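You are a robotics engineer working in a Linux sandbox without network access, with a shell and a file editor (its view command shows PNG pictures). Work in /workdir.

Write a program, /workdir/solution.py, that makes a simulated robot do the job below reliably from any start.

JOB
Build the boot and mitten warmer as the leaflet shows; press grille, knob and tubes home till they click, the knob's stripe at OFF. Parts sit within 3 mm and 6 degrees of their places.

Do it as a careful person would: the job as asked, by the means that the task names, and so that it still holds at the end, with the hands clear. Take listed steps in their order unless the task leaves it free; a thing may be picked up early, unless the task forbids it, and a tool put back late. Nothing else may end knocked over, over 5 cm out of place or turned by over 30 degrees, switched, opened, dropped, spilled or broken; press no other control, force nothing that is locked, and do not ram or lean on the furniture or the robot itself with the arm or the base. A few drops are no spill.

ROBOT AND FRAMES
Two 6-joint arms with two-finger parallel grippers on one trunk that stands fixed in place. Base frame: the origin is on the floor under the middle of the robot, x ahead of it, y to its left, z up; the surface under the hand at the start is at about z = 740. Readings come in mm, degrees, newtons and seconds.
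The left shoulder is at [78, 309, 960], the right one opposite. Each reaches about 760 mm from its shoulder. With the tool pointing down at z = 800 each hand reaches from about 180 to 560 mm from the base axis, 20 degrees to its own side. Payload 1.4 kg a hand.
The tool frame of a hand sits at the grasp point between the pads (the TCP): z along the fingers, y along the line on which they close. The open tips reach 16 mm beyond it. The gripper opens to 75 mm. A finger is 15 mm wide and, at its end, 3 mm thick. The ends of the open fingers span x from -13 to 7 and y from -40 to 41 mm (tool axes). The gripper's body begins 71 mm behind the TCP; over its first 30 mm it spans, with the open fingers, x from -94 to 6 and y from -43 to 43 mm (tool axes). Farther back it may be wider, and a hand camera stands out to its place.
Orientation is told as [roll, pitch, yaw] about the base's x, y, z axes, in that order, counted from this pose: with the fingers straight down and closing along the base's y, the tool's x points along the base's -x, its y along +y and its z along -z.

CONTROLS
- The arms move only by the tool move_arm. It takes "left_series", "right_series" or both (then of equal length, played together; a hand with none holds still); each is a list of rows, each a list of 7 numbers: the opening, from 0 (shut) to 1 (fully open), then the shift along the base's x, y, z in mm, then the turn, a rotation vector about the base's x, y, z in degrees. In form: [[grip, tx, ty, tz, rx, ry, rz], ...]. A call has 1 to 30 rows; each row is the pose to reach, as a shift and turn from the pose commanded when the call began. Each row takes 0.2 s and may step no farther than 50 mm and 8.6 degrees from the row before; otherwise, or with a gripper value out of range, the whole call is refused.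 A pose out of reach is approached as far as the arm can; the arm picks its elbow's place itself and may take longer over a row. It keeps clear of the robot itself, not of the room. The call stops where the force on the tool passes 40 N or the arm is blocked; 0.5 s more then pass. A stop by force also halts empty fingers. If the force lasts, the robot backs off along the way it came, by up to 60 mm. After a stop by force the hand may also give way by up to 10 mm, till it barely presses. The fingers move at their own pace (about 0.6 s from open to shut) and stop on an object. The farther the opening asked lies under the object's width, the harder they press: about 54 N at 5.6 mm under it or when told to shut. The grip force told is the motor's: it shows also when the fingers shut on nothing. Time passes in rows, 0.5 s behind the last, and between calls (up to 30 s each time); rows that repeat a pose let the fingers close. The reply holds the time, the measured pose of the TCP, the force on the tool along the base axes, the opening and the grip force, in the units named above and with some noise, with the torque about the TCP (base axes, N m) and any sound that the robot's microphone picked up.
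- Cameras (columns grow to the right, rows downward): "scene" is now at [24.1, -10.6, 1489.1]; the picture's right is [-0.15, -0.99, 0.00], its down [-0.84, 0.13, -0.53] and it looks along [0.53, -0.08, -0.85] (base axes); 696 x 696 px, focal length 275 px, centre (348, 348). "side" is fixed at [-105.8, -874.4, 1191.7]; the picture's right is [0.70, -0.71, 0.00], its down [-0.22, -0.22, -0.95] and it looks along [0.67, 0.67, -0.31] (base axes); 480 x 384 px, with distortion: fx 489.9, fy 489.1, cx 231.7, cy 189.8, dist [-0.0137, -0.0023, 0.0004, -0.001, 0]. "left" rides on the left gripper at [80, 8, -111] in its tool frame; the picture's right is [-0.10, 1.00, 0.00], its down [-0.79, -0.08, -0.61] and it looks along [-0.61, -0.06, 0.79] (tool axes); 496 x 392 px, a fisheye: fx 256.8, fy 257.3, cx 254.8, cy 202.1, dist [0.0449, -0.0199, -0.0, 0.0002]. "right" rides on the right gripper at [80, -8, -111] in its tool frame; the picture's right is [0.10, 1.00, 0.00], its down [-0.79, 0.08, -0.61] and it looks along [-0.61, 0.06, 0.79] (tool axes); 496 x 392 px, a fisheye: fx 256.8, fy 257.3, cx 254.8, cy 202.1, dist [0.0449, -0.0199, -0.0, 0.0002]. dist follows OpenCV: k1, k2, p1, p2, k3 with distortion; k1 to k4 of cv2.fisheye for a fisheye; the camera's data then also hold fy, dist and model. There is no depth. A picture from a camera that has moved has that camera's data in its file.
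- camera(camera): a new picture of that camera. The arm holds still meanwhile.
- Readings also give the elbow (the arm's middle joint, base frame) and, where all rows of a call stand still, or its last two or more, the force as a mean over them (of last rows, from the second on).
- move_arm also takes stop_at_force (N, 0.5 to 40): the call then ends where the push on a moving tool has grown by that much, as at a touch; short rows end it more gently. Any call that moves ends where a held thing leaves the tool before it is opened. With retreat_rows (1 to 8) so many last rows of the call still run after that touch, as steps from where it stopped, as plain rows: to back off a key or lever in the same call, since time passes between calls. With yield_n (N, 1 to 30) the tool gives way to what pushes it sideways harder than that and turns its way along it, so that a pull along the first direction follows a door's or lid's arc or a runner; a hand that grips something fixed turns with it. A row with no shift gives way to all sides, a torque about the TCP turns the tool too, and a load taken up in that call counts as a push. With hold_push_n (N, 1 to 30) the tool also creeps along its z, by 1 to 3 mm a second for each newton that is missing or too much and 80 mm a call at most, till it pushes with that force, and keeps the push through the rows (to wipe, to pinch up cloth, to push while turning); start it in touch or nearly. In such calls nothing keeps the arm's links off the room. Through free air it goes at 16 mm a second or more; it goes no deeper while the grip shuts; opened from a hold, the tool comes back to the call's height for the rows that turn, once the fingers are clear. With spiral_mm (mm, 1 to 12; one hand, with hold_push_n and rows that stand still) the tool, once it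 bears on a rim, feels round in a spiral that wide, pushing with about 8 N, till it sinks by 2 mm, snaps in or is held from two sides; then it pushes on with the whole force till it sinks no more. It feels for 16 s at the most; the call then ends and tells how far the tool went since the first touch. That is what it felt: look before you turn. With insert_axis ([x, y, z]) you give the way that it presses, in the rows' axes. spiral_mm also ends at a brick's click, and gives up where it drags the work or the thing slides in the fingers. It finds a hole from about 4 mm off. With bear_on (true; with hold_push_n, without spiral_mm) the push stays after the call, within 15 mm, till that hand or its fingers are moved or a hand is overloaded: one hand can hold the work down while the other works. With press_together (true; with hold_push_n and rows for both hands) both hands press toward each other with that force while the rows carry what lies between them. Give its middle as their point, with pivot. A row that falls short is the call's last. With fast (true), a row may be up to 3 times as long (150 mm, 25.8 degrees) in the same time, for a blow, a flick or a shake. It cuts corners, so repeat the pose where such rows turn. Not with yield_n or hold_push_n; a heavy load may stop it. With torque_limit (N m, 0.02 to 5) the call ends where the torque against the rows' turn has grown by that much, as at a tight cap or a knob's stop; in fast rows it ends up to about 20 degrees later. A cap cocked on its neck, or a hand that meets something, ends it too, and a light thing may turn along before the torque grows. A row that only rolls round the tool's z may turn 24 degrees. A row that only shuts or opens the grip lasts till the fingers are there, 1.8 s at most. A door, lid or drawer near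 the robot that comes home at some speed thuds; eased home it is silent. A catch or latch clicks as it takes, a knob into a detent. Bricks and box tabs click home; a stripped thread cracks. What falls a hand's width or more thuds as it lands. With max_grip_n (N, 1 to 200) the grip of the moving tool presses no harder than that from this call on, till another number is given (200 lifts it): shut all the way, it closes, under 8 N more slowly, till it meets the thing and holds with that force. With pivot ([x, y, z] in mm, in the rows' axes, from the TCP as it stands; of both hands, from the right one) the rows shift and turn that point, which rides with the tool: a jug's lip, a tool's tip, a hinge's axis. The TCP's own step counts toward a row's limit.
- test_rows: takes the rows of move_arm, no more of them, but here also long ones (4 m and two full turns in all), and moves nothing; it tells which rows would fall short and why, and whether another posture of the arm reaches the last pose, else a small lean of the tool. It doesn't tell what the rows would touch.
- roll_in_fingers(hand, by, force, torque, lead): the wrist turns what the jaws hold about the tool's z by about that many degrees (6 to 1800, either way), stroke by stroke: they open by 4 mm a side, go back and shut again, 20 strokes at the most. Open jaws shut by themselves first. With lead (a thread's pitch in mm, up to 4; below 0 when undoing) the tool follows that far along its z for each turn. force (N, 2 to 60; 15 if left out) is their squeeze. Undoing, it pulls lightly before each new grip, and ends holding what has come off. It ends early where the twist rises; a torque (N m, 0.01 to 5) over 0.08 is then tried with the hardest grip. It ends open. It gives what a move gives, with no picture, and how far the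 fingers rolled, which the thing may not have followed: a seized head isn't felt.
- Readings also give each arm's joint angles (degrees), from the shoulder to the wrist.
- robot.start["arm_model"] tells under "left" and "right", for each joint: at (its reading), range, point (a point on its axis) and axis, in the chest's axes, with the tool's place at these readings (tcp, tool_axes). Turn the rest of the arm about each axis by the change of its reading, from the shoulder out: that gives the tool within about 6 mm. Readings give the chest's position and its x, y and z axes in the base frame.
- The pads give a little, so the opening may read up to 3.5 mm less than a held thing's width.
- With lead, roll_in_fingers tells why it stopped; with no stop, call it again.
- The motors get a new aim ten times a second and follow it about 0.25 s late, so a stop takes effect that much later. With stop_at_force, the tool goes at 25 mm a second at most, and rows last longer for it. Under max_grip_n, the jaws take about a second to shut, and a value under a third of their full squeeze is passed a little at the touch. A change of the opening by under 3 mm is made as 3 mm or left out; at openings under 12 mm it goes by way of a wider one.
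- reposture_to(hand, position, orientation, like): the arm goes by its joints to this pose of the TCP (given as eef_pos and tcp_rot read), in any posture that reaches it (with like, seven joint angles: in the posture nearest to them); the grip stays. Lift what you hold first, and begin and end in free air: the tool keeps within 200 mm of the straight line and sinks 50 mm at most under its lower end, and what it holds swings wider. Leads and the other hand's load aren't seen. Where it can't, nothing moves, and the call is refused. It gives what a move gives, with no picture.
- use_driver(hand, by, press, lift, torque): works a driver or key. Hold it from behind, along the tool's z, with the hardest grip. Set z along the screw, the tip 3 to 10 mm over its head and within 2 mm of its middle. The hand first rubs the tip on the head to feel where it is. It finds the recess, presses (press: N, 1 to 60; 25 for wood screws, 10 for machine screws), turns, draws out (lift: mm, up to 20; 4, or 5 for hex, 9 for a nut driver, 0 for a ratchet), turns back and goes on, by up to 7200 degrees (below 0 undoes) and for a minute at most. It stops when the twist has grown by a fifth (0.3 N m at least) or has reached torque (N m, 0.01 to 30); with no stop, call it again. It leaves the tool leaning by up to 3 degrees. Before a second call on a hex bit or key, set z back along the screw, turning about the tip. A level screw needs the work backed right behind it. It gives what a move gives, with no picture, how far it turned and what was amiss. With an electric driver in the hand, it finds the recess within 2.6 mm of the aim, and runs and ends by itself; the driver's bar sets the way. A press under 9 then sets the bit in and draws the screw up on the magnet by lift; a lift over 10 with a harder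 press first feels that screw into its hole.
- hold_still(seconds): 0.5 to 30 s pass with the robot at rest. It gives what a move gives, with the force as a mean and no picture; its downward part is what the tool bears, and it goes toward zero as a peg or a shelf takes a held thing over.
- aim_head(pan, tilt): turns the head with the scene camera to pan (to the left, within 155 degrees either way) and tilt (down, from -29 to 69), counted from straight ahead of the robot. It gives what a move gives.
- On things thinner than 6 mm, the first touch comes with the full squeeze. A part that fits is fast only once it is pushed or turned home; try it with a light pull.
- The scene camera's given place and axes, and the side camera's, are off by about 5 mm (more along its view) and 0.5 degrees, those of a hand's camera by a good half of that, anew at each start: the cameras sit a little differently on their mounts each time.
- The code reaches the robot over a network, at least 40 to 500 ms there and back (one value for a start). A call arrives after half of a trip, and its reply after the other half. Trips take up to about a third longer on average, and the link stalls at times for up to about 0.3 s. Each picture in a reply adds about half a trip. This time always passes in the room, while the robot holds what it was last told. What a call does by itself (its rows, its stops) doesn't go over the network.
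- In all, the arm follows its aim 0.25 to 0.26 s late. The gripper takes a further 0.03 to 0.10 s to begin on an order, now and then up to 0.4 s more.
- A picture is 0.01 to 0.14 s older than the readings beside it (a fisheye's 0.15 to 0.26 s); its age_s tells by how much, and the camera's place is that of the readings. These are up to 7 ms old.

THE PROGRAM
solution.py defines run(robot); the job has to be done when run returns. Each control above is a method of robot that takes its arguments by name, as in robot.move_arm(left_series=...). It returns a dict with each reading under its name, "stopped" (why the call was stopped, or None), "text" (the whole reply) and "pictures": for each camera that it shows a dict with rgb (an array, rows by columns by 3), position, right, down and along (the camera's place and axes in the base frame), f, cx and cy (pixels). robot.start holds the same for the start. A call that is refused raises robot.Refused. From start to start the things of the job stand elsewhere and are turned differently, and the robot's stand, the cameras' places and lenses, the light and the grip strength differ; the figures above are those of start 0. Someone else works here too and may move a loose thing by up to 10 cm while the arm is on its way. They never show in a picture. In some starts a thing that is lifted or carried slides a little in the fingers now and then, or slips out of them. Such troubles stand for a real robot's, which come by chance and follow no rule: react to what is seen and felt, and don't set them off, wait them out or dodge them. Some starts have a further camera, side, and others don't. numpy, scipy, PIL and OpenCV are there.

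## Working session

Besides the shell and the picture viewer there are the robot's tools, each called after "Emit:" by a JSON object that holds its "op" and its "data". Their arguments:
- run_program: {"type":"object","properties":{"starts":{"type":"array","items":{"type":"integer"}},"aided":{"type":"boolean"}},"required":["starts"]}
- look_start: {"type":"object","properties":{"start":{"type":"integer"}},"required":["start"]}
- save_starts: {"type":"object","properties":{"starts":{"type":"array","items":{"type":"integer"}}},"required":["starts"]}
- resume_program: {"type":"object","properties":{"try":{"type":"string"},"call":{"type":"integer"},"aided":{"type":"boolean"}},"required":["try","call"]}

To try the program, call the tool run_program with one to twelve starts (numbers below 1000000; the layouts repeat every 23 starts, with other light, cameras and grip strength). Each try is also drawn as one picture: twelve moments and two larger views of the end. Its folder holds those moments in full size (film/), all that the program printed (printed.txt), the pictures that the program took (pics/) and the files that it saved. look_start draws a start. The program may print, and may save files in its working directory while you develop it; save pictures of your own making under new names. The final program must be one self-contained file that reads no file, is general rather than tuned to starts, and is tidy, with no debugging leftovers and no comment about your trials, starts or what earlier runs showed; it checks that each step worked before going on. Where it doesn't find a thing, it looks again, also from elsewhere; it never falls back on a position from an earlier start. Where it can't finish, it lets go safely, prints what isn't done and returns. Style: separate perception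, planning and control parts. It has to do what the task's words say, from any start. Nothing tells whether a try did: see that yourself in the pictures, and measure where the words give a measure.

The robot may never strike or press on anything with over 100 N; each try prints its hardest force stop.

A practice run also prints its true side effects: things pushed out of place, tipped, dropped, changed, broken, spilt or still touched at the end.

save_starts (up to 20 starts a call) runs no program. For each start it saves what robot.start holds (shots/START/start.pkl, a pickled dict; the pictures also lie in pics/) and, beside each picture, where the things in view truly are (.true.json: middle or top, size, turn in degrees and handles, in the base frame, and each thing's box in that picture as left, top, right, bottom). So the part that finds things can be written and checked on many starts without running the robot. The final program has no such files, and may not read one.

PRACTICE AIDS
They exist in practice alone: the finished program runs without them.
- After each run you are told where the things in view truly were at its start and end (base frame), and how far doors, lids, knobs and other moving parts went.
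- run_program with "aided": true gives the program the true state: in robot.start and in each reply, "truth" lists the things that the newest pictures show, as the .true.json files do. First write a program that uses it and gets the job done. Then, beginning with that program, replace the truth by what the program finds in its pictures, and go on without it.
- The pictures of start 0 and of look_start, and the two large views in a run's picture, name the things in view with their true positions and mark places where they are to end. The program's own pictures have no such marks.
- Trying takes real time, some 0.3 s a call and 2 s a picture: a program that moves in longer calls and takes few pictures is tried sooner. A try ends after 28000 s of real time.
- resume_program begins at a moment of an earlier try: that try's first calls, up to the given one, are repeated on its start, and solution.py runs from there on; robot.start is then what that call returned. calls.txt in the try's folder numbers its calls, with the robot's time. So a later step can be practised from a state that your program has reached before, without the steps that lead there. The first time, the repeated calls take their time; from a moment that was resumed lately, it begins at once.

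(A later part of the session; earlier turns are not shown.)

```bash
cd /workdir; cat src/a_geometry.py src/b_robot.py src/c_kit.py
```

```text
"""Builds the boot and mitten warmer with a two-armed robot.

Parts of this file: geometry, the models of robot and kit, calibration, perception,
planning, control, and the job itself.  Lengths are in mm, angles in radians unless a
name says degrees, and a pose is a 4 x 4 matrix.
"""
import itertools
import re
from contextlib import suppress
from dataclasses import dataclass
from functools import cache, cached_property, partial

import cv2
import numpy as np
from scipy.spatial.transform import Rotation

# ======================================================================================
# Geometry
# ======================================================================================

UP = np.array([0.0, 0.0, 1.0])
DEG = np.pi / 180


def unit(v):
    v = np.asarray(v, float)
    return v / (np.linalg.norm(v, axis=-1, keepdims=True) + 1e-12)


def turn(axis, angle):
    """Poses that turn about coordinate axis 0, 1 or 2; the angle may be an array."""
    angle = np.asarray(angle, float)
    i, j = (axis + 1) % 3, (axis + 2) % 3
    T = np.zeros(angle.shape + (4, 4))
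    T[..., axis, axis] = T[..., 3, 3] = 1
    T[..., i, i] = T[..., j, j] = np.cos(angle)
    T[..., j, i] = np.sin(angle)
    T[..., i, j] = -np.sin(angle)
    return T


def shift(x, y=None, z=None):
    """Poses that shift by a vector, or by three (arrays of) coordinates."""
    v = np.asarray(x, float) if y is None else np.stack(np.broadcast_arrays(x, y, z), -1)
    T = np.zeros(v.shape[:-1] + (4, 4)) + np.eye(4)
    T[..., :3, 3] = v
    return T


def twist(x):
    """Poses from six numbers: a shift and a rotation vector."""
    x = np.asarray(x, float)
    T = shift(x[..., :3])
    turns = Rotation.from_rotvec(x[..., 3:].reshape(-1, 3)).as_matrix()
    T[..., :3, :3] = turns.reshape(x.shape[:-1] + (3, 3))
    return T


def untwist(T):
    turns = Rotation.from_matrix(T[..., :3, :3].reshape(-1, 3, 3)).as_rotvec()
    return np.concatenate([T[..., :3, 3], turns.reshape(T.shape[:-2] + (3,))], -1)


def inverse(T):
    out = np.zeros_like(T)
    out[..., :3, :3] = np.swapaxes(T[..., :3, :3], -1, -2)
    out[..., :3, 3] = -(out[..., :3, :3] @ T[..., :3, 3:])[..., 0]
    out[..., 3, 3] = 1
    return out


def apply(T, points):
    """Points (..., M, 3) moved by poses (..., 4, 4)."""
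    return np.asarray(points, float) @ np.swapaxes(T[..., :3, :3], -1, -2) + T[..., None, :3, 3]


def origin(T):
    return T[..., :3, 3]


def heading_of(T):
    return np.arctan2(T[..., 1, 0], T[..., 0, 0])


def lean_of(T):
    """The angle between a pose's z axis and the vertical."""
    return np.arccos(np.clip(T[..., 2, 2], -1, 1))


def wrap(angle):
    return (angle + np.pi) % (2 * np.pi) - np.pi


def difference(A, B):
    """The shift and the turn, both in the outer axes, that lead from pose A to pose B."""
    d = untwist(B @ inverse(A))
    d[..., :3] = origin(B) - origin(A)
    return d


def within(A, B, mm, degrees):
    """Whether two poses differ by less than some shift and turn along each axis."""
    return (np.abs(difference(A, B)) < np.repeat([mm, degrees * DEG], 3)).all()


def displaced(T, d):
    """Pose T shifted and turned about its own origin, in the outer axes."""
    out = twist(d) @ T
    out[..., :3, 3] = origin(T) + np.asarray(d)[..., :3]
    return out


def between(A, B, shares):
    return displaced(A, np.asarray(shares, float)[:, None] * difference(A, B))


def aligned(T, axis):
    """Pose T turned by the least about its origin so that its z points along an axis."""
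    swing = np.cross(T[:3, 2], unit(axis))
    angle = np.arctan2(np.linalg.norm(swing), T[:3, 2] @ unit(axis))
    about = unit(swing) if np.linalg.norm(swing) > 1e-6 else T[:3, 0]
    return displaced(T, np.r_[0, 0, 0, about * angle])


def spun_like(T, model):
    """Pose T turned about its own z until it differs least from another pose."""
    return shift(origin(T) - origin(model)) @ aligned(model, T[:3, 2])


def variances(mm, degrees):
    """The covariance of a pose from deviations of its shift and turn (one or three each)."""
    return np.diag(np.r_[np.ones(3) * mm, np.ones(3) * DEG * degrees] ** 2)


def carried_over(covariance, frame, point):
    """A covariance given about a frame's origin and in its axes, about a point in outer axes."""
    lever = np.cross(np.eye(3), point - origin(frame)).T
    A = np.block([[np.eye(3), lever], [np.zeros((3, 3)), np.eye(3)]])
    A = A @ np.kron(np.eye(2), frame[:3, :3])
    return A @ covariance @ A.T


def grid(*values):
    """All combinations of the values, as one flat array for each argument."""
    return [g.ravel() for g in np.meshgrid(*values, indexing="ij")]


def spokes(count):
    """Unit vectors, evenly spaced round the z axis."""
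    return turn(2, np.arange(count) * 2 * np.pi / count)[:, :3, 0]


@dataclass
class Solid:
    """A box (three half sizes) or a cylinder along z (radius and half length)."""
    pose: np.ndarray
    half: tuple

    def distance(self, points):
        local = np.abs((points - origin(self.pose)) @ self.pose[:3, :3])
        if len(self.half) == 2:
            local = np.stack([np.hypot(local[..., 0], local[..., 1]), local[..., 2]], -1)
        beyond = local - self.half
        return np.linalg.norm(np.maximum(beyond, 0), axis=-1) + np.minimum(beyond.max(-1), 0)

    def hides(self, eye, points, margin):
        """Which points the solid, grown by a margin, hides from an eye."""
        start = (eye - origin(self.pose)) @ self.pose[:3, :3]
        way = (points - eye) @ self.pose[:3, :3] + 1e-9
        half = np.array(self.half) + margin
        flat = slice(0, 3) if len(half) == 3 else slice(2, 3)
        limit = half if len(half) == 3 else half[1]
        middle, span = -start[flat] / way[:, flat], limit / np.abs(way[:, flat])
        enters, leaves = (middle - span).max(1), (middle + span).min(1)
        if len(half) == 2:
            square = (way[:, :2] ** 2).sum(1)
            middle = -(way[:, :2] @ start[:2]) / square
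            depth = middle ** 2 - (start[:2] @ start[:2] - half[0] ** 2) / square
            span = np.sign(depth) * np.sqrt(np.abs(depth))
            enters, leaves = np.maximum(enters, middle - span), np.minimum(leaves, middle + span)
        return np.maximum(enters, 0) < np.minimum(leaves, 1)

    def corners(self):
        """Points whose hull is the solid."""
        if len(self.half) == 2:
            local = np.concatenate([self.half[0] * spokes(20) + self.half[1] * end * UP
                                    for end in (-1, 1)])
        else:
            local = np.stack(grid([-1, 1], [-1, 1], [-1, 1]), -1) * self.half
        return apply(self.pose, local)

    @cached_property
    def bounds(self):
        corners = self.corners()
        return corners.min(0), corners.max(0)


def clearance(centres, radii, solids, enough=30.0):
    """The least gap between each set of balls (..., M, 3) and the solids, up to `enough`."""
    radii = np.broadcast_to(radii, centres.shape[:-1]).ravel()
    points = centres.reshape(-1, 3)
    gaps = np.full(len(points), enough)
    lowest = points[:, 2] - radii - enough
    for solid in solids:
        low, high = solid.bounds
        near = np.flatnonzero(lowest < high[2])
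        for k in (0, 1):
            reach = radii[near] + enough + (high[k] - low[k]) / 2
            near = near[np.abs(points[near, k] - (high[k] + low[k]) / 2) < reach]
        if len(near):
            gaps[near] = np.minimum(gaps[near], solid.distance(points[near]) - radii[near])
    return gaps.reshape(centres.shape[:-1]).min(-1)


# ======================================================================================
# Model of the robot
# ======================================================================================

MIRROR = {"left": -1.0, "right": 1.0}
OTHER = {"left": "right", "right": "left"}
JOINT_LOW = np.array([-100, -60, 26, -88, 2, -118]) * DEG
JOINT_HIGH = np.array([110, 118, 175, 88, 178, 118]) * DEG
STIFFNESS = np.array([80, 80, 80, 10, 10, 10]) * 1000.0      # N mm per radian
FLEX = np.array([6, 7, 6, 5, 4, 4]) / 100       # of the links, as a share of the motors' give
SHOULDER_OFFSET, UPPER_ARM, WRIST_LINK = 20.0, 264.0, 74.0
FOREARM = np.array([-60.0, 0.0, 245.0])
WRIST_TO_TOOL = np.array([44.0, 0.0, 166.3])
LINK_MASSES = ((1.3, (0, 0, 132)), (1.0, (-30, 0, 122)), (0.45, (0, 0, 37)), (0.37, (0, 0, 0)),
               (0.73, (15, 0, 82)))                          # kg, and where it is centred
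FULL_OPENING = 75.0
POINTING_DOWN = turn(1, np.pi)
PINCH = np.array([0.0, 0.0, 8.0])           # the spot of the pads that is set on a part
TRUNK = [Solid(shift(0, 0, 1200), (60, 330)), Solid(shift(50, 0, 875), (120, 425, 22))]
BODY_ROOM = [Solid(shift(50, 0, 800), (140, 425, 100)),     # what the hand is not let into
             *(Solid(shift(60, y, 950), (80, 60)) for y in (-300, 300))]


def shoulder(side):
    return np.array([60.0, -300.0 * MIRROR[side], 960.0])


def link_frames(side, q):
    """The frames of the six joints and of the tool, for joint angles (..., 6)."""
    s = MIRROR[side]
    frames = [shift(shoulder(side)) @ turn(2, s * q[..., 0])]
    for j, link in ((1, [SHOULDER_OFFSET, 0, 0]), (2, [0, 0, UPPER_ARM]), (3, FOREARM)):
        frames.append(frames[-1] @ shift(link) @ turn(1, q[..., j]))
    frames.append(frames[-1] @ shift(0, 0, WRIST_LINK) @ turn(0, s * (q[..., 4] - np.pi / 2)))
    frames.append(frames[-1] @ turn(2, s * q[..., 5]))
    frames.append(frames[-1] @ shift(WRIST_TO_TOOL))
    return frames


def forward(side, q):
    return link_frames(side, q)[-1]


def solve_joints(side, T):
    """Joint angles for tool poses; out of reach, the elbow's lies under its limit."""
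    s = MIRROR[side]
    wrist = origin(T) - T[..., :3, :3] @ WRIST_TO_TOOL - shoulder(side)
    azimuth = np.arctan2(wrist[..., 1], wrist[..., 0])
    M = turn(2, -azimuth) @ T
    pitch = np.arctan2(M[..., 0, 2], M[..., 2, 2]) % (2 * np.pi)
    u = np.hypot(wrist[..., 0], wrist[..., 1]) - SHOULDER_OFFSET - WRIST_LINK * np.sin(pitch)
    v = wrist[..., 2] - WRIST_LINK * np.cos(pitch)
    fore = np.linalg.norm(FOREARM)
    cosine = (u * u + v * v - UPPER_ARM ** 2 - fore ** 2) / (2 * UPPER_ARM * fore)
    bend = np.arccos(np.clip(cosine, -1, 1))
    lift = np.arctan2(u, v) - np.arctan2(fore * np.sin(bend), UPPER_ARM + fore * np.cos(bend))
    elbow = bend + np.arctan2(-FOREARM[0], FOREARM[2])
    return np.stack([s * azimuth, lift, elbow, pitch - lift - elbow,
                     np.pi / 2 + s * np.arcsin(np.clip(-M[..., 1, 2], -1, 1)),
                     s * np.arctan2(M[..., 1, 0], M[..., 1, 1])], -1)


def joint_margin(q):
    """How many degrees the joints are from their limits; a nearly straight elbow counts less."""
    room = np.minimum(q - JOINT_LOW, JOINT_HIGH - q) / DEG
    room[..., 2] = np.minimum(room[..., 2], ((q[..., 2] - JOINT_LOW[2]) / DEG - 2) / 3)
    return room.min(-1)


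def drawn_in(q, elbow):
    """Postures with the wrist drawn towards the shoulder until the elbow is bent to an angle."""
    return q + np.multiply.outer(np.maximum(elbow - q[..., 2], 0), [0, -0.49, 1, -0.51, 0, 0])


def joint_axes(side, frames):
    s = MIRROR[side]
    return [sign * frames[j][..., :3, axis]
            for j, (axis, sign) in enumerate(((2, s), (1, 1), (1, 1), (1, 1), (0, s), (2, s)))]


def joint_torques(side, q, force, point):
    """The joint torques (N mm) with which the hand exerts a force at a point."""
    frames = link_frames(side, q)
    return np.array([axis @ np.cross(point - origin(frames[j]), force)
                     for j, axis in enumerate(joint_axes(side, frames))])


def gravity_torques(side, q):
    """Roughly the torques (N m) that the arm's own weight puts on its joints."""
    frames = link_frames(side, q)
    axes = joint_axes(side, frames)
    torques, weight, moment = np.zeros(q.shape), 0, 0
    for j, (mass, centre) in reversed(list(enumerate(LINK_MASSES, 1))):
        weight += 9.81 * mass
        moment = moment + 9.81 * mass * apply(frames[j], [centre])[..., 0, :]
        lever = (moment - weight * origin(frames[j])) / 1000
        torques[..., j] = axes[j][..., 1] * lever[..., 0] - axes[j][..., 0] * lever[..., 1]
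    return torques


def tool_pose(heading, tilt):
    """The tool at the origin, its fingers leaning from straight down towards a heading."""
    return turn(2, heading) @ turn(1, -np.asarray(tilt, float)) @ POINTING_DOWN


def finger_thickness(z):
    return np.interp(z, [-50, 16], [25, 3])


def finger_balls():
    """Balls (x, y, z, radius) that fill a finger, y counted outwards from its pad."""
    balls = []
    for z in (14.5, 11, 6, 0, -7, -15, -24, -35, -48, -61):
        r = min(finger_thickness(z) / 2, 12)
        back = np.interp(z, [-58, -36, 8, 16], [-94, -50, -14, -7])
        count = int(np.ceil((7 - back - 2 * r) / max(1.6 * r, 5))) + 1
        balls += [(x, r, z, r) for x in np.linspace(back + r, 7 - r, count)]
    return np.array(balls)


FINGER_BALLS = finger_balls()


def nominal_camera(side):
    """The hand camera's pose in the tool frame as designed."""
    s = -MIRROR[side]
    axes = np.array([[-0.0973 * s, 0.9953, 0], [-0.787, -0.0766 * s, -0.612],
                     [-0.6095, -0.0595 * s, 0.7905]]).T
    T = shift(80, 8 * s, -111.5)
    T[:3, :3] = Rotation.from_matrix(axes).as_matrix()
    return T


def hand_balls(side, opening):
    """Centres, in the tool frame, and radii of balls that fill the hand and its camera.

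    With several openings, there is a set of centres for each.
    """
    fingers = np.r_[FINGER_BALLS, FINGER_BALLS * [1, -1, 1, 1]]
    body = [(x, y, -80, 13) for x in (-83, -57, -31, -5) for y in (-32, -11, 11, 32)]
    body += [(-44, 0, z, 32) for z in (-105, -130, -155)] + [(-84, 0, -100, 20)]
    body += [(x, -8 * MIRROR[side], -119, 9) for x in (-4, 12, 28, 44, 60)]
    camera = apply(nominal_camera(side), np.stack(grid([-6, 6], [-6, 6], [-14, -2]), -1))
    balls = np.r_[fingers, body, np.c_[camera, np.full(8, 7.5)]]
    apart = np.zeros((len(balls), 3))
    apart[:len(fingers), 1] = np.sign(fingers[:, 1]) / 2
    return balls[:, :3] + np.multiply.outer(opening, apart), balls[:, 3]


LINK_BALLS = (
    (1, [(0, 0, z, 42) for z in (90, 150, 210)] + [(0, 0, 264, 58)]),
    (2, [(-55, 0, z, 40) for z in (10, 60, 110, 160, 205)] + [(-60, 0, 245, 45)]),
    (3, [(-62, 0, 74, 40), (-35, 0, 55, 38), (0, 0, 35, 38), (0, 0, 74, 42)]),
)


def link_balls(side, q):
    """Centres and radii of balls that fill the arm between shoulder and hand."""
    frames = link_frames(side, q)
    centres = [apply(frames[j], np.array(balls)[:, :3]) for j, balls in LINK_BALLS]
    radii = np.array([ball[3] for _, balls in LINK_BALLS for ball in balls], float)
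    return np.concatenate(centres, -2), radii


# ======================================================================================
# Model of the kit
# ======================================================================================

TABLE_HEIGHT = 740.0
TABLE = Solid(shift(700, 0, TABLE_HEIGHT - 100), (900, 1200, 100))
< truncated lines 385-441 >
...Shape):
    """A box that stands on the table, with its origin in the middle of its top."""

    def __init__(self, colour, size, clutter=0.0):
        self.half, self.clutter = np.array(size) / 2, clutter
        self.top = TABLE_HEIGHT + size[2]
        super().__init__(colour, [Solid(shift(0, 0, -self.half[2]), self.half).corners()], 20)

    def solids(self, pose):
        """The box, and a bar for the pegs or other clutter along its top."""
        box = Solid(pose @ shift(0, 0, -self.half[2]), self.half)
        bar = Solid(pose, (self.half[0] - 22, 13, self.clutter))
        return [box, bar] if self.clutter else [box]

    def stances(self):
        return shift(0, 0, self.top) @ turn(2, np.arange(0, 180, 5) * DEG)

    def on_table(self, pose):
        return shift(*origin(pose)[:2], self.top) @ turn(2, heading_of(pose))


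class Plate(Block):
    """A block that is known by the outline of its lid and of the holes (x, y, radius) in it."""

    def __init__(self, colour, size, lid, holes):
        super().__init__(colour, size)
        self.lid = lid
        corners = np.array([(1, -1, 0), (1, 1, 0), (-1, 1, 0), (-1, -1, 0)]) * self.half
        points, directions = [], []
        for a, b in zip(corners, np.roll(corners, -1, 0)):
            points.append(np.linspace(a, b, int(np.linalg.norm(b - a) / 5))[1:-1])
            directions.append(np.tile(unit(b - a), (len(points[-1]), 1)))
        self.outer_count = sum(map(len, points))
        for x, y, radius in holes:
            points.append([x, y, 0] + radius * spokes(40))
            directions.append(np.cross(spokes(40), UP))
        self.points, self.directions = np.concatenate(points), np.concatenate(directions)

    def outline(self, pose, eye, count=120):
        every = 1 if count > 100 else 4
        return apply(pose, self.points[::every]), self.directions[::every] @ pose[:3, :3].T

    def contours(self, pose, eye):
        """Where the lid's side shows, its lower edge counts; the upper one only if well apart."""
        way = apply(inverse(pose), [eye]) - self.points
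        ahead = (way * np.cross(self.directions, UP)).sum(1)
        lower = (ahead > 0) & (np.arange(len(way)) < self.outer_count)
        upper = ~lower | (self.lid * ahead > 0.05 * (way ** 2).sum(1))
        points = np.r_[self.points[upper], self.points[lower] - self.lid * UP]
        directions = np.r_[self.directions[upper], self.directions[lower]]
        return apply(pose, points), directions @ pose[:3, :3].T

    def outwards(self, points, directions, eye):
        return np.cross(directions, UP)

    def core(self, pose, outline):
        return apply(pose, np.c_[np.arange(-140, 141, 20), np.full(15, 5), np.zeros(15)])

    def stances(self):
        return shift(0, 0, self.top) @ turn(2, np.arange(0, 360, 5) * DEG)


class Tent(Shape):
    """A folded card that stands on the table, with its origin in the middle of its front."""

    def __init__(self, colour, width, height, lean):
        self.half, self.lean = np.array([0, width / 2, height / 2]), lean
        super().__init__(colour, [Solid(np.eye(4), self.half).corners()], 40)

    def solids(self, pose):
        return [Solid(pose @ shift(45, 0, 0), self.half + [52, 8, 8])]

    def stances(self):
        return (turn(2, np.arange(-45, 46, 3) * DEG)
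                @ shift(0, 0, TABLE_HEIGHT + self.half[2] * np.cos(self.lean)) @ turn(1, self.lean))


def turned_points(profile):
    """Points on rings about the z axis, one ring for each (radius, height)."""
    return np.concatenate([r * spokes(48) + z * UP for r, z in profile])


class Kind(Shape):
    """A turned part, its origin halfway up its axis.

    Each profile lists (radius, height) of a convex piece; `holds` are the heights at which
    the pads may take it, and `width` is its diameter there.
    """

    def __init__(self, name, colour, profiles, width, holds):
        self.name, self.width = name, width
        self.length = max(z for profile in profiles for _, z in profile)
        self.radius = max(r for profile in profiles for r, _ in profile)
        self.holds = np.array(holds) - self.length / 2
        self.profiles = [np.array(profile, float) - [0, self.length / 2] for profile in profiles]
        super().__init__(colour, [turned_points(profile) for profile in self.profiles], 5)

    def solids(self, pose):
        return [Solid(pose @ shift(0, 0, (p[0, 1] + p[-1, 1]) / 2),
                      (p[:, 0].max(), (p[-1, 1] - p[0, 1]) / 2)) for p in self.profiles]

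    def balls(self):
        """Centres and radii of balls that fill the part."""
        balls = []
        for profile in self.profiles:
            radius, low, high = profile[:, 0].max(), profile[0, 1], profile[-1, 1]
            r = min(radius, (high - low) / 2, 8)
            for z, a in zip(*grid(np.linspace(low + r, high - r, int((high - low) / 16) + 1),
                                  np.arange(8) * np.pi / 4)):
                balls.append(((radius - r) * np.cos(a), (radius - r) * np.sin(a), z, r))
        return np.array(balls)[:, :3], np.array(balls)[:, 3]

    def standing(self):
        return shift(0, 0, TABLE_HEIGHT + self.length / 2)

    def lying(self, headings):
        return shift(0, 0, TABLE_HEIGHT + self.radius) @ turn(2, headings) @ turn(1, np.pi / 2)

    def stances(self):
        """How the part is laid out at first, over the origin."""
        return self.standing()[None]

    def fallen_stances(self):
        return self.lying(np.arange(0, 360 if self.length > 2 * self.radius else 0, 10) * DEG)


class Tube(Kind):
    """Its ends look alike but for a small chamfer at the foot, and only the foot clicks."""

    BORE = 13.0
    SQUARE_END = ((15.7, 0), (15.7, 24))
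    FOOT = ((14.2, 0), (15.7, 3.3), (15.7, 24))

    def __init__(self, name, colour, length, holds):
        super().__init__(name, colour, [[(15.8, 0), (15.8, length)]], 31.5, holds)

    def stances(self):
        return shift(0, 0, 2) @ self.lying(np.arange(0, 180, 7.5) * DEG)

    def fallen_stances(self):
        return self.standing()[None]

    def contours(self, pose, eye):
        """The outline, the near mouth, and what shows of the far mouth through it."""
        points, directions = self.outline(pose, eye)
        eye = apply(inverse(pose), [eye])[0]
        if abs(eye[2]) < self.length / 2 + 0.25 * np.hypot(eye[0], eye[1]):
            return points, directions
        sense = np.sign(eye[2])
        near, far = (self.BORE * spokes(60) + end * self.length / 2 * UP for end in (sense, -sense))
        through = far + (eye - far) * self.length / (abs(eye[2]) + self.length / 2)
        shown = np.hypot(through[:, 0], through[:, 1]) < self.BORE - 1.5
        round_it = sense * np.cross(spokes(60), UP) @ pose[:3, :3].T
        return (np.concatenate([points, apply(pose, near), apply(pose, far[shown])]),
                np.concatenate([directions, round_it, round_it[shown]]))


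SPIGOT = [(11, 0), (12, 2), (12, 18)]
IMPELLER = Kind("impeller", "yellow", [[(21.8, 0), (21.8, 3), (18, 8)], [(6.8, 6), (6.8, 26)]],
                13, [20, 23])
GRILLE = Kind("grille", "teal", [[(22.5, 0), (24, 2), (24, 7)], [(27.7, 6.5), (27.7, 21)]],
              55, [13, 16, 18.5])
KNOB = Kind("knob", "red", [[(15.6, 0), (15.6, 17), (13.6, 19)]], 31, [11, 14, 16.5])
CARTRIDGE = Kind("cartridge", "dark", [[(11.6, 0), (12.85, 2), (12.85, 40)]], 25, [31, 34, 37])
SHORT_TUBE = Tube("short tube", "grey", 90, [45, 57, 69, 80])
LONG_TUBE = Tube("long tube", "dark", 135, [68, 84, 99, 113, 125])
MITTEN = Kind("mitten nozzle", "blue",
              [SPIGOT, [(17.2, 17.5), (17.4, 34), (14.2, 62), (12.5, 70), (9.4, 75), (4.5, 78)]],
              34, [28, 36, 44, 53])
BOOT = Kind("boot nozzle", "orange",
            [SPIGOT, [(16, 17.5), (19.7, 22), (22.3, 28), (22.9, 44), (21.1, 56), (17.2, 64),
                      (10.5, 67), (2, 68.6)]], 45, [34, 40, 46, 53])
TUBES = (SHORT_TUBE, LONG_TUBE)

WELL, SHAFT = (-95.0, -34.0), (105.0, -34.0)
CARTRIDGE_HOLES = [(-20.0, -34.0), (36.0, -34.0)]
MIDDLE_SOCKETS = [(-37.0, 38.0), (37.0, 38.0)]
OUTER_SOCKETS = [(-111.0, 38.0), (111.0, 38.0)]
BASE = Plate("white", (298, 147.8, 55), 20,
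             [(*WELL, 24.4)] + [(*hole, 13.05) for hole in CARTRIDGE_HOLES]
             + [(*hole, 15.9) for hole in MIDDLE_SOCKETS + OUTER_SOCKETS])
TUBE_BOARD = Block("pine", (250, 70, 12), clutter=14)
NOZZLE_RACK = Block("pine", (250, 70, 18))
LEAFLET = Tent("white", 420, 301, 30.5 * DEG)


@dataclass(eq=False)
class Seat:
    """The place of one part; heights count from the base's top."""
    kind: Kind
    spot: tuple
    bottom: float           # of the part when it is home
    depth: float            # how far it sinks from where it first can touch
    clicks: bool = False
    on: "Seat" = None       # the seat of the part that carries it
    recess: float = 0.0     # how far the fingertips may follow the part into the base

    def pose(self):
        """In the base's frame; the knob's stripe, its x axis, points to OFF."""
        return shift(*self.spot, self.bottom + self.kind.length / 2) @ turn(2, np.pi / 2)


def leaflet_steps():
    """The seats in the leaflet's order; those within one list may be filled in any order."""
    short = [Seat(SHORT_TUBE, spot, -20, 20, True) for spot in MIDDLE_SOCKETS]
    long = [Seat(LONG_TUBE, spot, -20, 20, True) for spot in OUTER_SOCKETS]
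    return [[Seat(IMPELLER, WELL, -20, 20, recess=14)],
            [Seat(GRILLE, WELL, -6, 6, True)],
            [Seat(KNOB, SHAFT, 1, 11, True)],
            [Seat(CARTRIDGE, spot, -20, 20) for spot in CARTRIDGE_HOLES],
            short, [Seat(MITTEN, tube.spot, 53, 17, on=tube) for tube in short],
            long, [Seat(BOOT, tube.spot, 98, 17, on=tube) for tube in long]]


@dataclass(eq=False)
class Thing:
    """One thing in the room; its pose is None while nobody knows where it is."""
    shape: Shape
    pose: np.ndarray = None
    doubt: np.ndarray = None        # the covariance of its pose, once measured from close by
    last_place: np.ndarray = None   # where it was before it was lost
    seat: Seat = None
    held: bool = False
    clicked: bool = False
    foot_odds: float = 0.0          # log odds that a tube's foot is where its pose has it

    def rest_at(self, pose, seat=None):
        self.pose, self.seat, self.doubt, self.held, self.clicked = pose, seat, None, False, False

    def weigh_ends(self, evidence):
        """Adds to the odds for a tube's foot, and turns its pose round if they go against it."""
        self.foot_odds += evidence
        if self.foot_odds < 0:
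            self.pose, self.foot_odds = self.pose @ turn(0, np.pi), -self.foot_odds

    def lose(self):
        if self.pose is not None:
            self.last_place = origin(self.pose)
        self.rest_at(None)


class World:
    """What is believed about the things on the table."""

    def __init__(self, steps):
        self.base = Thing(BASE)
        self.parts = [Thing(seat.kind) for step in steps for seat in step]
        self.fixtures = [Thing(LEAFLET), Thing(NOZZLE_RACK), Thing(TUBE_BOARD)]
        self.table_edge = None          # corners of the table top, anticlockwise

    def spots(self, area, step, inset=0.0):
        """A grid over an area (two corners) of the table, at height 0."""
        spots = np.stack(grid(*(np.arange(a, b + 1, step) for a, b in area.T), 0), -1)
        if self.table_edge is not None:
            for a, b in zip(self.table_edge, np.roll(self.table_edge, -1, 0)):
                spots = spots[(spots[:, :2] - a) @ unit([a[1] - b[1], b[0] - a[0]]) > inset]
        return spots

    def raised(self, spots):
        """The same spots, set on top of the base or the boards where these lie."""
        spots = spots.copy()
        for thing in self.known(self.parts):
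            if isinstance(thing.shape, Block):
                local = np.abs(apply(inverse(thing.pose), spots))
                spots[(local < thing.shape.half)[:, :2].all(1), 2] = thing.shape.top - TABLE_HEIGHT
        return spots

    def resting(self, tube, pose):
        """How a tube that lies near a pose must rest on table and boards, with a covariance."""
        way, along = unit(pose[:3, 2] * [1, 1, 0]), np.linspace(0, tube.length / 2, 16)[1:, None]
        rests = []
        for middle in origin(pose) * [1, 1, 0] + np.r_[[0 * UP], 8 * spokes(6)]:
            back, front = (self.raised(middle + sense * along * way)[:, 2:] for sense in (-1, 1))
            slopes = (front.T - back) / (along + along.T)
            heights = back + slopes * along
            rests.append((heights.max(), slopes.flat[heights.argmax()]))
        (height, slope), (height_spread, slope_spread) = np.mean(rests, 0), np.std(rests, 0)
        pose = aligned(pose, way + slope * UP)
        pose[2, 3] = TABLE_HEIGHT + tube.radius + height
        pitching = np.r_[0, 0, 0, np.cross(way, UP)] * (0.01 + 1.5 * slope_spread + 0.15 * abs(slope))
        return pose, variances((8, 8, 0.6 + 1.5 * height_spread), (0, 0, 4)) + np.outer(pitching, pitching)

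    def over_base(self, points):
        return (np.abs(apply(inverse(self.base.pose), points)) < BASE.half)[:, :2].all(1)

    def known(self, without=()):
        return [thing for thing in [self.base] + self.fixtures + self.parts
                if thing.pose is not None and thing not in without]

    def loose(self, kind=None):
        return [part for part in self.parts
                if part.seat is None and not part.held and kind in (None, part.shape)]

    def part_in(self, seat):
        return next((part for part in self.parts if seat and part.seat is seat), None)

    def riders(self, carrier):
        return [part for part in self.parts if part.seat and part.seat.on is carrier.seat]

    def solids(self, without=()):
        solids = [solid for thing in self.known(without) for solid in thing.shape.solids(thing.pose)]
        if self.base.pose is not None and not any(part.seat for part in self.parts if part.shape is KNOB):
            solids.append(Solid(self.base.pose @ shift(*SHAFT, 6), (3, 6)))
        return solids

    def place_base(self, pose):
        """Moves the base, and with it all that is built in."""
        for part in self.parts:
            if part.seat:
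                part.pose = pose @ inverse(self.base.pose) @ part.pose
        self.base.pose = pose

    def is_home(self, part):
        """Whether a part in its seat has clicked if it should, and points to OFF if it should."""
        turned = wrap(heading_of(part.pose) - heading_of(self.goal(part.seat)))
        return ((part.clicked or not part.seat.clicks)
                and (part.shape is not KNOB or abs(turned) < 3 * DEG))

    def goal(self, seat):
        """The pose that a part is to have in a seat."""
        carrier = self.part_in(seat.on)
        if carrier is None:
            return self.base.pose @ seat.pose()
        return carrier.pose @ inverse(seat.on.pose()) @ seat.pose()
```

```bash
cd /workdir; cat src/h_control.py
```

```text
# ======================================================================================
# Control of one arm
# ======================================================================================

class Blocked(Exception):
    """An arm could not make a move."""


class Arm:
    """Moves one hand.  Poses are true ones, except for `command`, which is as the motors see it."""

    ROWS_A_CALL = 30
    DITHER = np.array([1, 1, -1, 1, 1, 1]) * 0.5 * DEG      # shakes the joints free of friction

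    def __init__(self, robot, side, calibration):
        self.robot, self.side, self.calibration = robot, side, calibration
        self.q, self.play, self.bias = None, np.zeros(6), np.zeros(6)
        self.sounds = []            # of latches, each with the posture in which it was heard
        self.read(robot.start)
        self.command = self.q.copy()
        self.opening = self.width

    def read(self, reply):
        pose = shift(reply[self.side + "_eef_pos"])
        pose[:3, :3] = Rotation.from_euler("xyz", reply[self.side + "_tcp_rot"], True).as_matrix()
        q = solve_joints(self.side, pose @ POINTING_DOWN)
        if self.q is not None:
            self.play = np.clip(self.play + (q - self.q) / (0.15 * DEG), -1, 1)
        self.q, self.width = q, reply[self.side + "_width"]
        self.sounds += [(sound, q) for sound in re.findall("snap|pop", reply.get("heard") or "")]

    def listen(self):
        """The sounds since the last time, each with the place of the hand."""
        sounds, self.sounds = self.sounds, []
        return [(sound, origin(self.calibration.tool(self.side, q))) for sound, q in sounds]

    def tool(self):
        return self.calibration.tool(self.side, self.q - FLEX * (self.command - self.q), self.play)

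    def joints_for(self, pose):
        return self.calibration.joints(self.side, pose, self.play)

    def send(self, postures, opening=None):
        """Commands some postures, one a row."""
        postures = np.clip(drawn_in(np.array(postures), JOINT_LOW[2]), JOINT_LOW, JOINT_HIGH)
        self.opening = self.opening if opening is None else opening
        rows, last = [], self.command
        for q in postures:
            step = difference(forward(self.side, last), forward(self.side, q))
            count = int(max(np.linalg.norm(step[:3]) / 46, np.linalg.norm(step[3:]) / (8 * DEG))) + 1
            rows += list(np.linspace(last, q, count + 1)[1:])
            last = q
        for k in range(0, len(rows), self.ROWS_A_CALL):
            q = np.array(rows[k:k + self.ROWS_A_CALL])
            steps = difference(forward(self.side, self.command), forward(self.side, q))
            grip = np.full(len(q), np.clip(self.opening / FULL_OPENING, 0, 1))
            series = np.c_[grip, steps[:, :3], steps[:, 3:] / DEG].tolist()
            reply = self.robot.move_arm(**{self.side + "_series": series})
            self.command = q[-1]
            self.read(reply)
            if reply["stopped"] or "out of reach" in reply["text"]:
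                self.resync()
                raise Blocked(reply["stopped"] or "a pose is out of reach")

    def resync(self):
        """Makes the robot's commanded pose, which a stop leaves unknown, the present one.

        An elbow that is nearly straight, and might snap through, is bent on that occasion.
        """
        self.command = drawn_in(self.q, 45 * DEG) if self.q[2] < 30 * DEG else self.q
        self.bias = np.zeros(6)
        pose = forward(self.side, self.command)
        turns = Rotation.from_matrix((pose @ inverse(POINTING_DOWN))[:3, :3]).as_euler("xyz", True)
        with suppress(self.robot.Refused):
            self.read(self.robot.reposture_to(hand=self.side, position=origin(pose).tolist(),
                                              orientation=turns.tolist(),
                                              like=np.insert(self.command / DEG, 2, 0).tolist()))

    def settle(self):
        """Waits until the arm is at rest even in a picture, which lags behind the readings."""
        self.read(self.robot.hold_still(seconds=0.5))

    def set_opening(self, opening):
        self.send([self.command], opening)

    def follow(self, postures, gaps, opening=None):
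        """Goes along a planned way, the slower the nearer it comes to things."""
        tools = forward(self.side, postures)
        steps = difference(tools[:-1], tools[1:])
        far = np.linalg.norm(steps[:, :3], axis=1)
        turned = np.linalg.norm(steps[:, 3:], axis=1)
        pace = np.clip(0.9 * np.minimum(gaps[:-1], gaps[1:]), 12, 44)
        time = np.r_[0, np.cumsum(np.maximum(far / pace, turned / (pace / 44 * 7.8 * DEG)) + 1e-6)]
        moments = np.linspace(0, time[-1], int(time[-1]) + 2)[1:]
        self.bias = np.zeros(6)
        self.send(np.stack([np.interp(moments, time, joint) for joint in postures.T], -1), opening)
        if np.abs(difference(tools[-1], forward(self.side, self.q))[:3]).max() > 25:
            self.resync()
            raise Blocked("the arm fell short of its way")

    def pushing(self, force, point):
        """By how much the command must lead the joints for a point of the tool to exert a force."""
        point = apply(self.tool(), [point])[0]
        return joint_torques(self.side, self.q, force, point) * (1 + FLEX) / STIFFNESS

    def steer(self, stages, point=PINCH, dither=1.0, circling=0.0):
        """Goes straight through stages: a pose, a downward force at a point, a number of rows.

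        With `circling`, a level force of that size goes round and round meanwhile.
        """
        pose, postures = self.tool(), []
        lead = self.command - self.joints_for(pose)
        for next_pose, force, rows in stages:
            shares = np.arange(1, rows + 1) / rows
            next_lead = self.pushing(-force * UP, point) + self.bias
            postures += list(self.joints_for(between(pose, next_pose, shares))
                             + lead + shares[:, None] * (next_lead - lead))
            pose, lead = next_pose, next_lead
        row = np.arange(len(postures))
        fading = np.clip(row[::-1] / 3, 0, 1)[:, None]
        sideways = np.array([self.pushing(np.eye(3)[k], point) for k in (0, 1)])
        round_about = np.c_[np.cos(row * np.pi / 3), np.sin(row * np.pi / 3)] @ sideways
        shaking = (-1.0) ** row[:, None] * self.DITHER
        self.send(postures + fading * (dither * shaking + circling * round_about))

    def hover(self, pose, rows=3):
        """Goes to a pose in free air, and learns by how much the joints fall short there."""
        self.steer([(pose, 0, rows), (pose, 0, 5)])
        self.bias = self.bias + 0.6 * np.clip(self.joints_for(pose) - self.q, -DEG, DEG)

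    def relax(self):
        """Takes all force off whatever the hand holds or touches."""
        self.steer([(self.tool(), 0, 5)], dither=0.6)

    def rise(self, by, along=None):
        """Goes up as far as the joints allow, by default along the pads."""
        tool = self.tool()
        heights = np.linspace(by, 0, 11)
        poses = shift(heights[:, None] * (rising(tool) if along is None else along)) @ tool
        margins = joint_margin(self.joints_for(poses))
        k = np.argmax(margins >= min(margins[-1], 0))
        self.steer([(poses[k], 0, int(heights[k] / 8) + 1)], dither=0)


class Insertion:
    """Feels a held part into its seat.  Offsets are those of its foot from the seat's mouth."""

    HOVER = 7.0
    TOUCH = 3.0                     # N
    RUBS = (1.1, 1.6, 2.2)
    PRESSES = (21.0, 27.0)

    def __init__(self, arm, grasp, goal, seat):
        to_foot = shift(0, 0, -seat.kind.length / 2)
        self.arm, self.goal, self.depth = arm, goal, seat.depth
        self.at_mouth = shift(0, 0, seat.depth) @ goal @ grasp
        self.foot = origin(inverse(grasp) @ to_foot)
        self.mouth = apply(self.at_mouth, [self.foot])[0]
        self.tolerance = min(0.45 * seat.depth, 8)

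    def tool_at(self, aside, height):
        return shift(*aside[:2], height) @ self.at_mouth

    def offset(self):
        return apply(self.arm.tool(), [self.foot])[0] - self.mouth

    def steer(self, aside, stages, **options):
        stages = [(self.tool_at(aside, height), force, rows) for height, force, rows in stages]
        self.arm.steer(stages, self.foot, **options)
        return self.offset()[2]

    def is_in(self, by=None):
        offset = self.offset()
        return -offset[2] > (by or self.depth - self.tolerance) and np.linalg.norm(offset[:2]) < 14

    def seek(self, aside):
        """Sets the part down and rubs it round until it drops in; tells whether it did."""
        self.arm.hover(self.tool_at(aside, self.HOVER))
        rim = 0.0
        height = self.steer(aside, [(-1, 0, 6), (-1, self.TOUCH, 5)])
        for force in (*self.RUBS, None):
            if height < rim - 2.5:
                height = rim = self.sink(-self.depth, 1.3 * self.TOUCH)
            if self.is_in() or force is None or np.linalg.norm(self.offset()[:2] - aside[:2]) > 7:
                break
            rim = height if abs(height - rim) > 2.5 else rim
            height = self.steer(aside, [(rim - 1, self.TOUCH, 14)], dither=0, circling=force)
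        return self.is_in()

    def mount(self, aside):
        """Lowers a nozzle into its tube; tells whether it has entered.

        A small sideways push unlatches a tube, so the nozzle is neither rubbed round nor
        pushed to the bottom, but is left to sink the rest of the way by its weight.
        """
        self.arm.hover(self.tool_at(aside, self.HOVER))
        self.steer(aside, [(-4.5, 0, 6), (-4.5, 0, 5)])
        self.sink(4.5 - self.depth, 0)
        return self.is_in(5.5)

    def sink(self, floor, force):
        """Lowers the part from where it has got to."""
        aside = self.offset()
        rows = int(np.clip((aside[2] - floor) / 2, 1, 8))
        return self.steer(aside, [(floor, 0, rows), (floor, force, 7)])

    def withdraw(self):
        here = self.offset()
        self.steer(here, [(here[2], 0, 3), (max(here[2], 0) + SEAT_RISE, 0, 4)], dither=0.5)

    def press(self):
        """Presses and eases off, and again harder if the part has not snapped in."""
        here = self.offset()
        for force in self.PRESSES:
            try:
                self.steer(here, [(here[2], force, 7), (here[2], force, 3), (here[2], 0, 8)], dither=0.6)
            except Blocked:
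                self.steer(here, [(here[2], 0, 5)], dither=0.6)
            if self.arm.sounds and self.arm.sounds[-1][0] == "snap":
                break

    def resists_pull(self):
        here = self.offset()
        lifted = self.steer(here, [(here[2], -4, 3), (here[2], -4, 5)]) - here[2]
        self.steer(here, [(here[2], 0, 4), (here[2], self.TOUCH, 3), (here[2], 0, 3)])
        return lifted < 2.5
```

```bash
cd /workdir; sed -n 1,70p src/c_kit.py; cat src/d_calibration.py
```

```text
# ======================================================================================
# Model of the kit
# ======================================================================================

TABLE_HEIGHT = 740.0
TABLE = Solid(shift(700, 0, TABLE_HEIGHT - 100), (900, 1200, 100))
WORK_AREA = np.array([[180.0, -760.0], [1000.0, 760.0]])      # where things are looked for


class Shape:
    """A body made of convex pieces, each given by points whose hull it is."""

    def __init__(self, colour, hulls, seeds):
        self.colour, self.hulls = colour, hulls
        self.seeds = np.stack(grid([-seeds, 0, seeds], [-seeds, 0, seeds], 0), -1)

    def outwards(self, points, directions, eye):
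        return unit(np.cross(points - eye, directions))

    def core(self, pose, outline):
        """Points that are seen well within the outline."""
        return (outline[::2] + origin(pose)) / 2

    def contours(self, pose, eye):
        """Like the outline, with any edges that show within it."""
        return self.outline(pose, eye)

    def outline(self, pose, eye, count=120):
        """Points on the outline as an eye sees it, and its direction there, anticlockwise."""
        along = unit(origin(pose) - eye)
        across = unit(np.cross(along, [0.01, 1, 0.02]))
        axes = np.array([across, np.cross(across, along), along]).T

        def flatten(points):
            local = (points - eye) @ axes
            return local[:, :2] / np.maximum(local[:, 2:], 1)

        loops = []
        for hull in self.hulls:
            points = apply(pose, hull)
            order = cv2.convexHull(np.float32(1000 * flatten(points)), returnPoints=False)[:, 0]
            loops.append(points[np.r_[order, order[0]]])
        flats = [flatten(loop) for loop in loops]
        lengths = [np.r_[0, np.cumsum(np.linalg.norm(np.diff(f, axis=0), axis=1))] for f in flats]
        step = max(length[-1] for length in lengths) / count
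        points, directions = [], []
        for loop, length in zip(loops, lengths):
            at = np.interp(np.arange(step / 2, length[-1], step), length, np.arange(len(loop)))
            k = at.astype(int)
            way = loop[k + 1] - loop[k]
            spots = loop[k] + (at - k)[:, None] * way
            outside = np.ones(len(k), bool)
            for other, flat in zip(loops, flats):
                if other is not loop:
                    normals = unit(np.diff(flat, axis=0)[:, ::-1] * [1, -1])
                    beyond = ((flatten(spots)[:, None] - flat[:-1]) * normals).sum(-1).max(1)
                    outside &= beyond > step / 4
            points.append(spots[outside])
            directions.append(unit(way[outside]))
        return np.concatenate(points), np.concatenate(directions)


class Block(Shape):
    """A box that stands on the table, with its origin in the middle of its top."""

    def __init__(self, colour, size, clutter=0.0):
        self.half, self.clutter = np.array(size) / 2, clutter
        self.top = TABLE_HEIGHT + size[2]


# ======================================================================================
# Calibration: where arms, cameras and base truly are
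# ======================================================================================

def spread(mm, degrees):
    return np.sqrt(np.diag(variances(mm, degrees)))


class Calibration:
    """A Kalman filter for the errors of both arms and of the cameras, and for the base's pose.

    The world is the frame in which the table is level and the base stood where the head
    camera first saw it.  Methods that take a state `x` also take a stack of states.
    """

    ARM_ERRORS = {
        "mount": spread(9, 1.3),
        "offset": np.full(6, 2.0) * DEG,
        "sag": np.array([0, 0.05, 0.08, 0.15, 0.15, 0.15]) * DEG,         # per N m
        "play": np.array([0.1, 0.02, 0.02, 0.05, 0.05, 0.05]) * DEG,
        "tool": spread(1.5, 0.3),
        "camera": spread(2.5, 0.35),
        "wander": spread(0.5, 0.12),               # what is left over, and changes with posture
    }
    USUAL_SAG = np.array([0, 0.04, 0.1, 0.2, 0.2, 0]) * DEG
    USUAL_PLAY = np.array([-0.13, 0, 0, 0, 0, 0]) * DEG

    def __init__(self):
        blocks = {(side, name): size for side in MIRROR for name, size in self.ARM_ERRORS.items()}
        blocks.update(scene=spread(6, 0.6), base=spread(0, 0))
        self.at = {key: slice(6 * k, 6 * k + 6) for k, key in enumerate(blocks)}
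        self.x = np.zeros(6 * len(blocks))
        self.P = np.diag(np.concatenate(list(blocks.values())) ** 2)
        self.first_base = np.eye(4)
        self.last_posture = {side: np.zeros(6) for side in MIRROR}

    def error(self, key, x=None):
        return (self.x if x is None else x)[..., self.at[key]]

    def base(self, x=None):
        return displaced(self.first_base, self.error("base", x))

    def joint_errors(self, side, q, play, x=None):
        return (self.error((side, "offset"), x)
                + (self.error((side, "sag"), x) + self.USUAL_SAG) * gravity_torques(side, q)
                + (self.error((side, "play"), x) + self.USUAL_PLAY) * play)

    def ends(self, side, x=None):
        """The corrections that come before and after the arm's nominal chain."""
        centre = shift(shoulder(side))
        return (centre @ twist(self.error((side, "mount"), x)) @ inverse(centre),
                twist(self.error((side, "tool"), x) + self.error((side, "wander"), x)))

    def tool(self, side, q, play=0, x=None):
        """The true pose of the tool for joint readings."""
        before, after = self.ends(side, x)
        return before @ forward(side, q + self.joint_errors(side, q, play, x)) @ after

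    def joints(self, side, T, play=0):
        """The joint readings at which the tool truly has a pose."""
        before, after = self.ends(side)
        q = solve_joints(side, inverse(before) @ T @ inverse(after))
        return q - self.joint_errors(side, q, play)

    def link_balls(self, side, q):
        centres, radii = link_balls(side, q + self.joint_errors(side, q, 0))
        return apply(self.ends(side)[0], centres), radii

    def hand_camera(self, side, q, play, x=None):
        mount = nominal_camera(side) @ twist(self.error((side, "camera"), x))
        return self.tool(side, q, play, x) @ mount

    def scene_camera(self, told, x=None):
        return told @ twist(self.error("scene", x))

    def doubt_base(self, mm, degrees):
        """Allows for the base having slid on the table."""
        self.P[self.at["base"], self.at["base"]] += variances((mm, mm, 0), (0, 0, degrees))

    def move_base(self, pose):
        """Takes the base to have been put down near a new pose."""
        self.first_base = pose
        self.x[self.at["base"]] = 0
        self.P[self.at["base"], :] = self.P[:, self.at["base"]] = 0

    def note_posture(self, side, q):
        """Forgets as much of the arm's wandering error as it has moved since the last picture."""
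        kept = np.exp(-np.abs(q - self.last_posture[side]).max() / (20 * DEG))
        self.last_posture[side] = q
        at = self.at[side, "wander"]
        self.x[at] *= kept
        self.P[at, :] *= kept
        self.P[:, at] *= kept
        self.P[at, at] += (1 - kept ** 2) * np.diag(self.ARM_ERRORS["wander"] ** 2)

    def linearise(self, appears, x):
        """A predicted pose at state x, and how it changes with the state."""
        poses = appears(np.vstack([x, x + 1e-4 * np.eye(len(x))]))
        return poses[0], difference(poses[0], poses[1:]).T / 1e-4

    def uncertainty(self, appears):
        H = self.linearise(appears, self.x)[1]
        return H @ self.P @ H.T

    def surprise(self, appears, seen, covariance):
        """By how many standard deviations a seen pose differs from what was expected."""
        expected, H = self.linearise(appears, self.x)
        miss = difference(expected, seen)
        return np.sqrt(miss @ np.linalg.solve(H @ self.P @ H.T + covariance, miss))

    def observe(self, appears, seen, covariance):
        """Takes in a seen pose, which the function `appears` predicts from the state."""
        x = self.x
        for _ in range(3):
            expected, H = self.linearise(appears, x)
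            gain = self.P @ H.T @ np.linalg.inv(H @ self.P @ H.T + covariance)
            x = self.x + gain @ (difference(expected, seen) + H @ (x - self.x))
        kept = np.eye(len(x)) - gain @ H
        self.x, self.P = x, kept @ self.P @ kept.T + gain @ covariance @ gain.T
```

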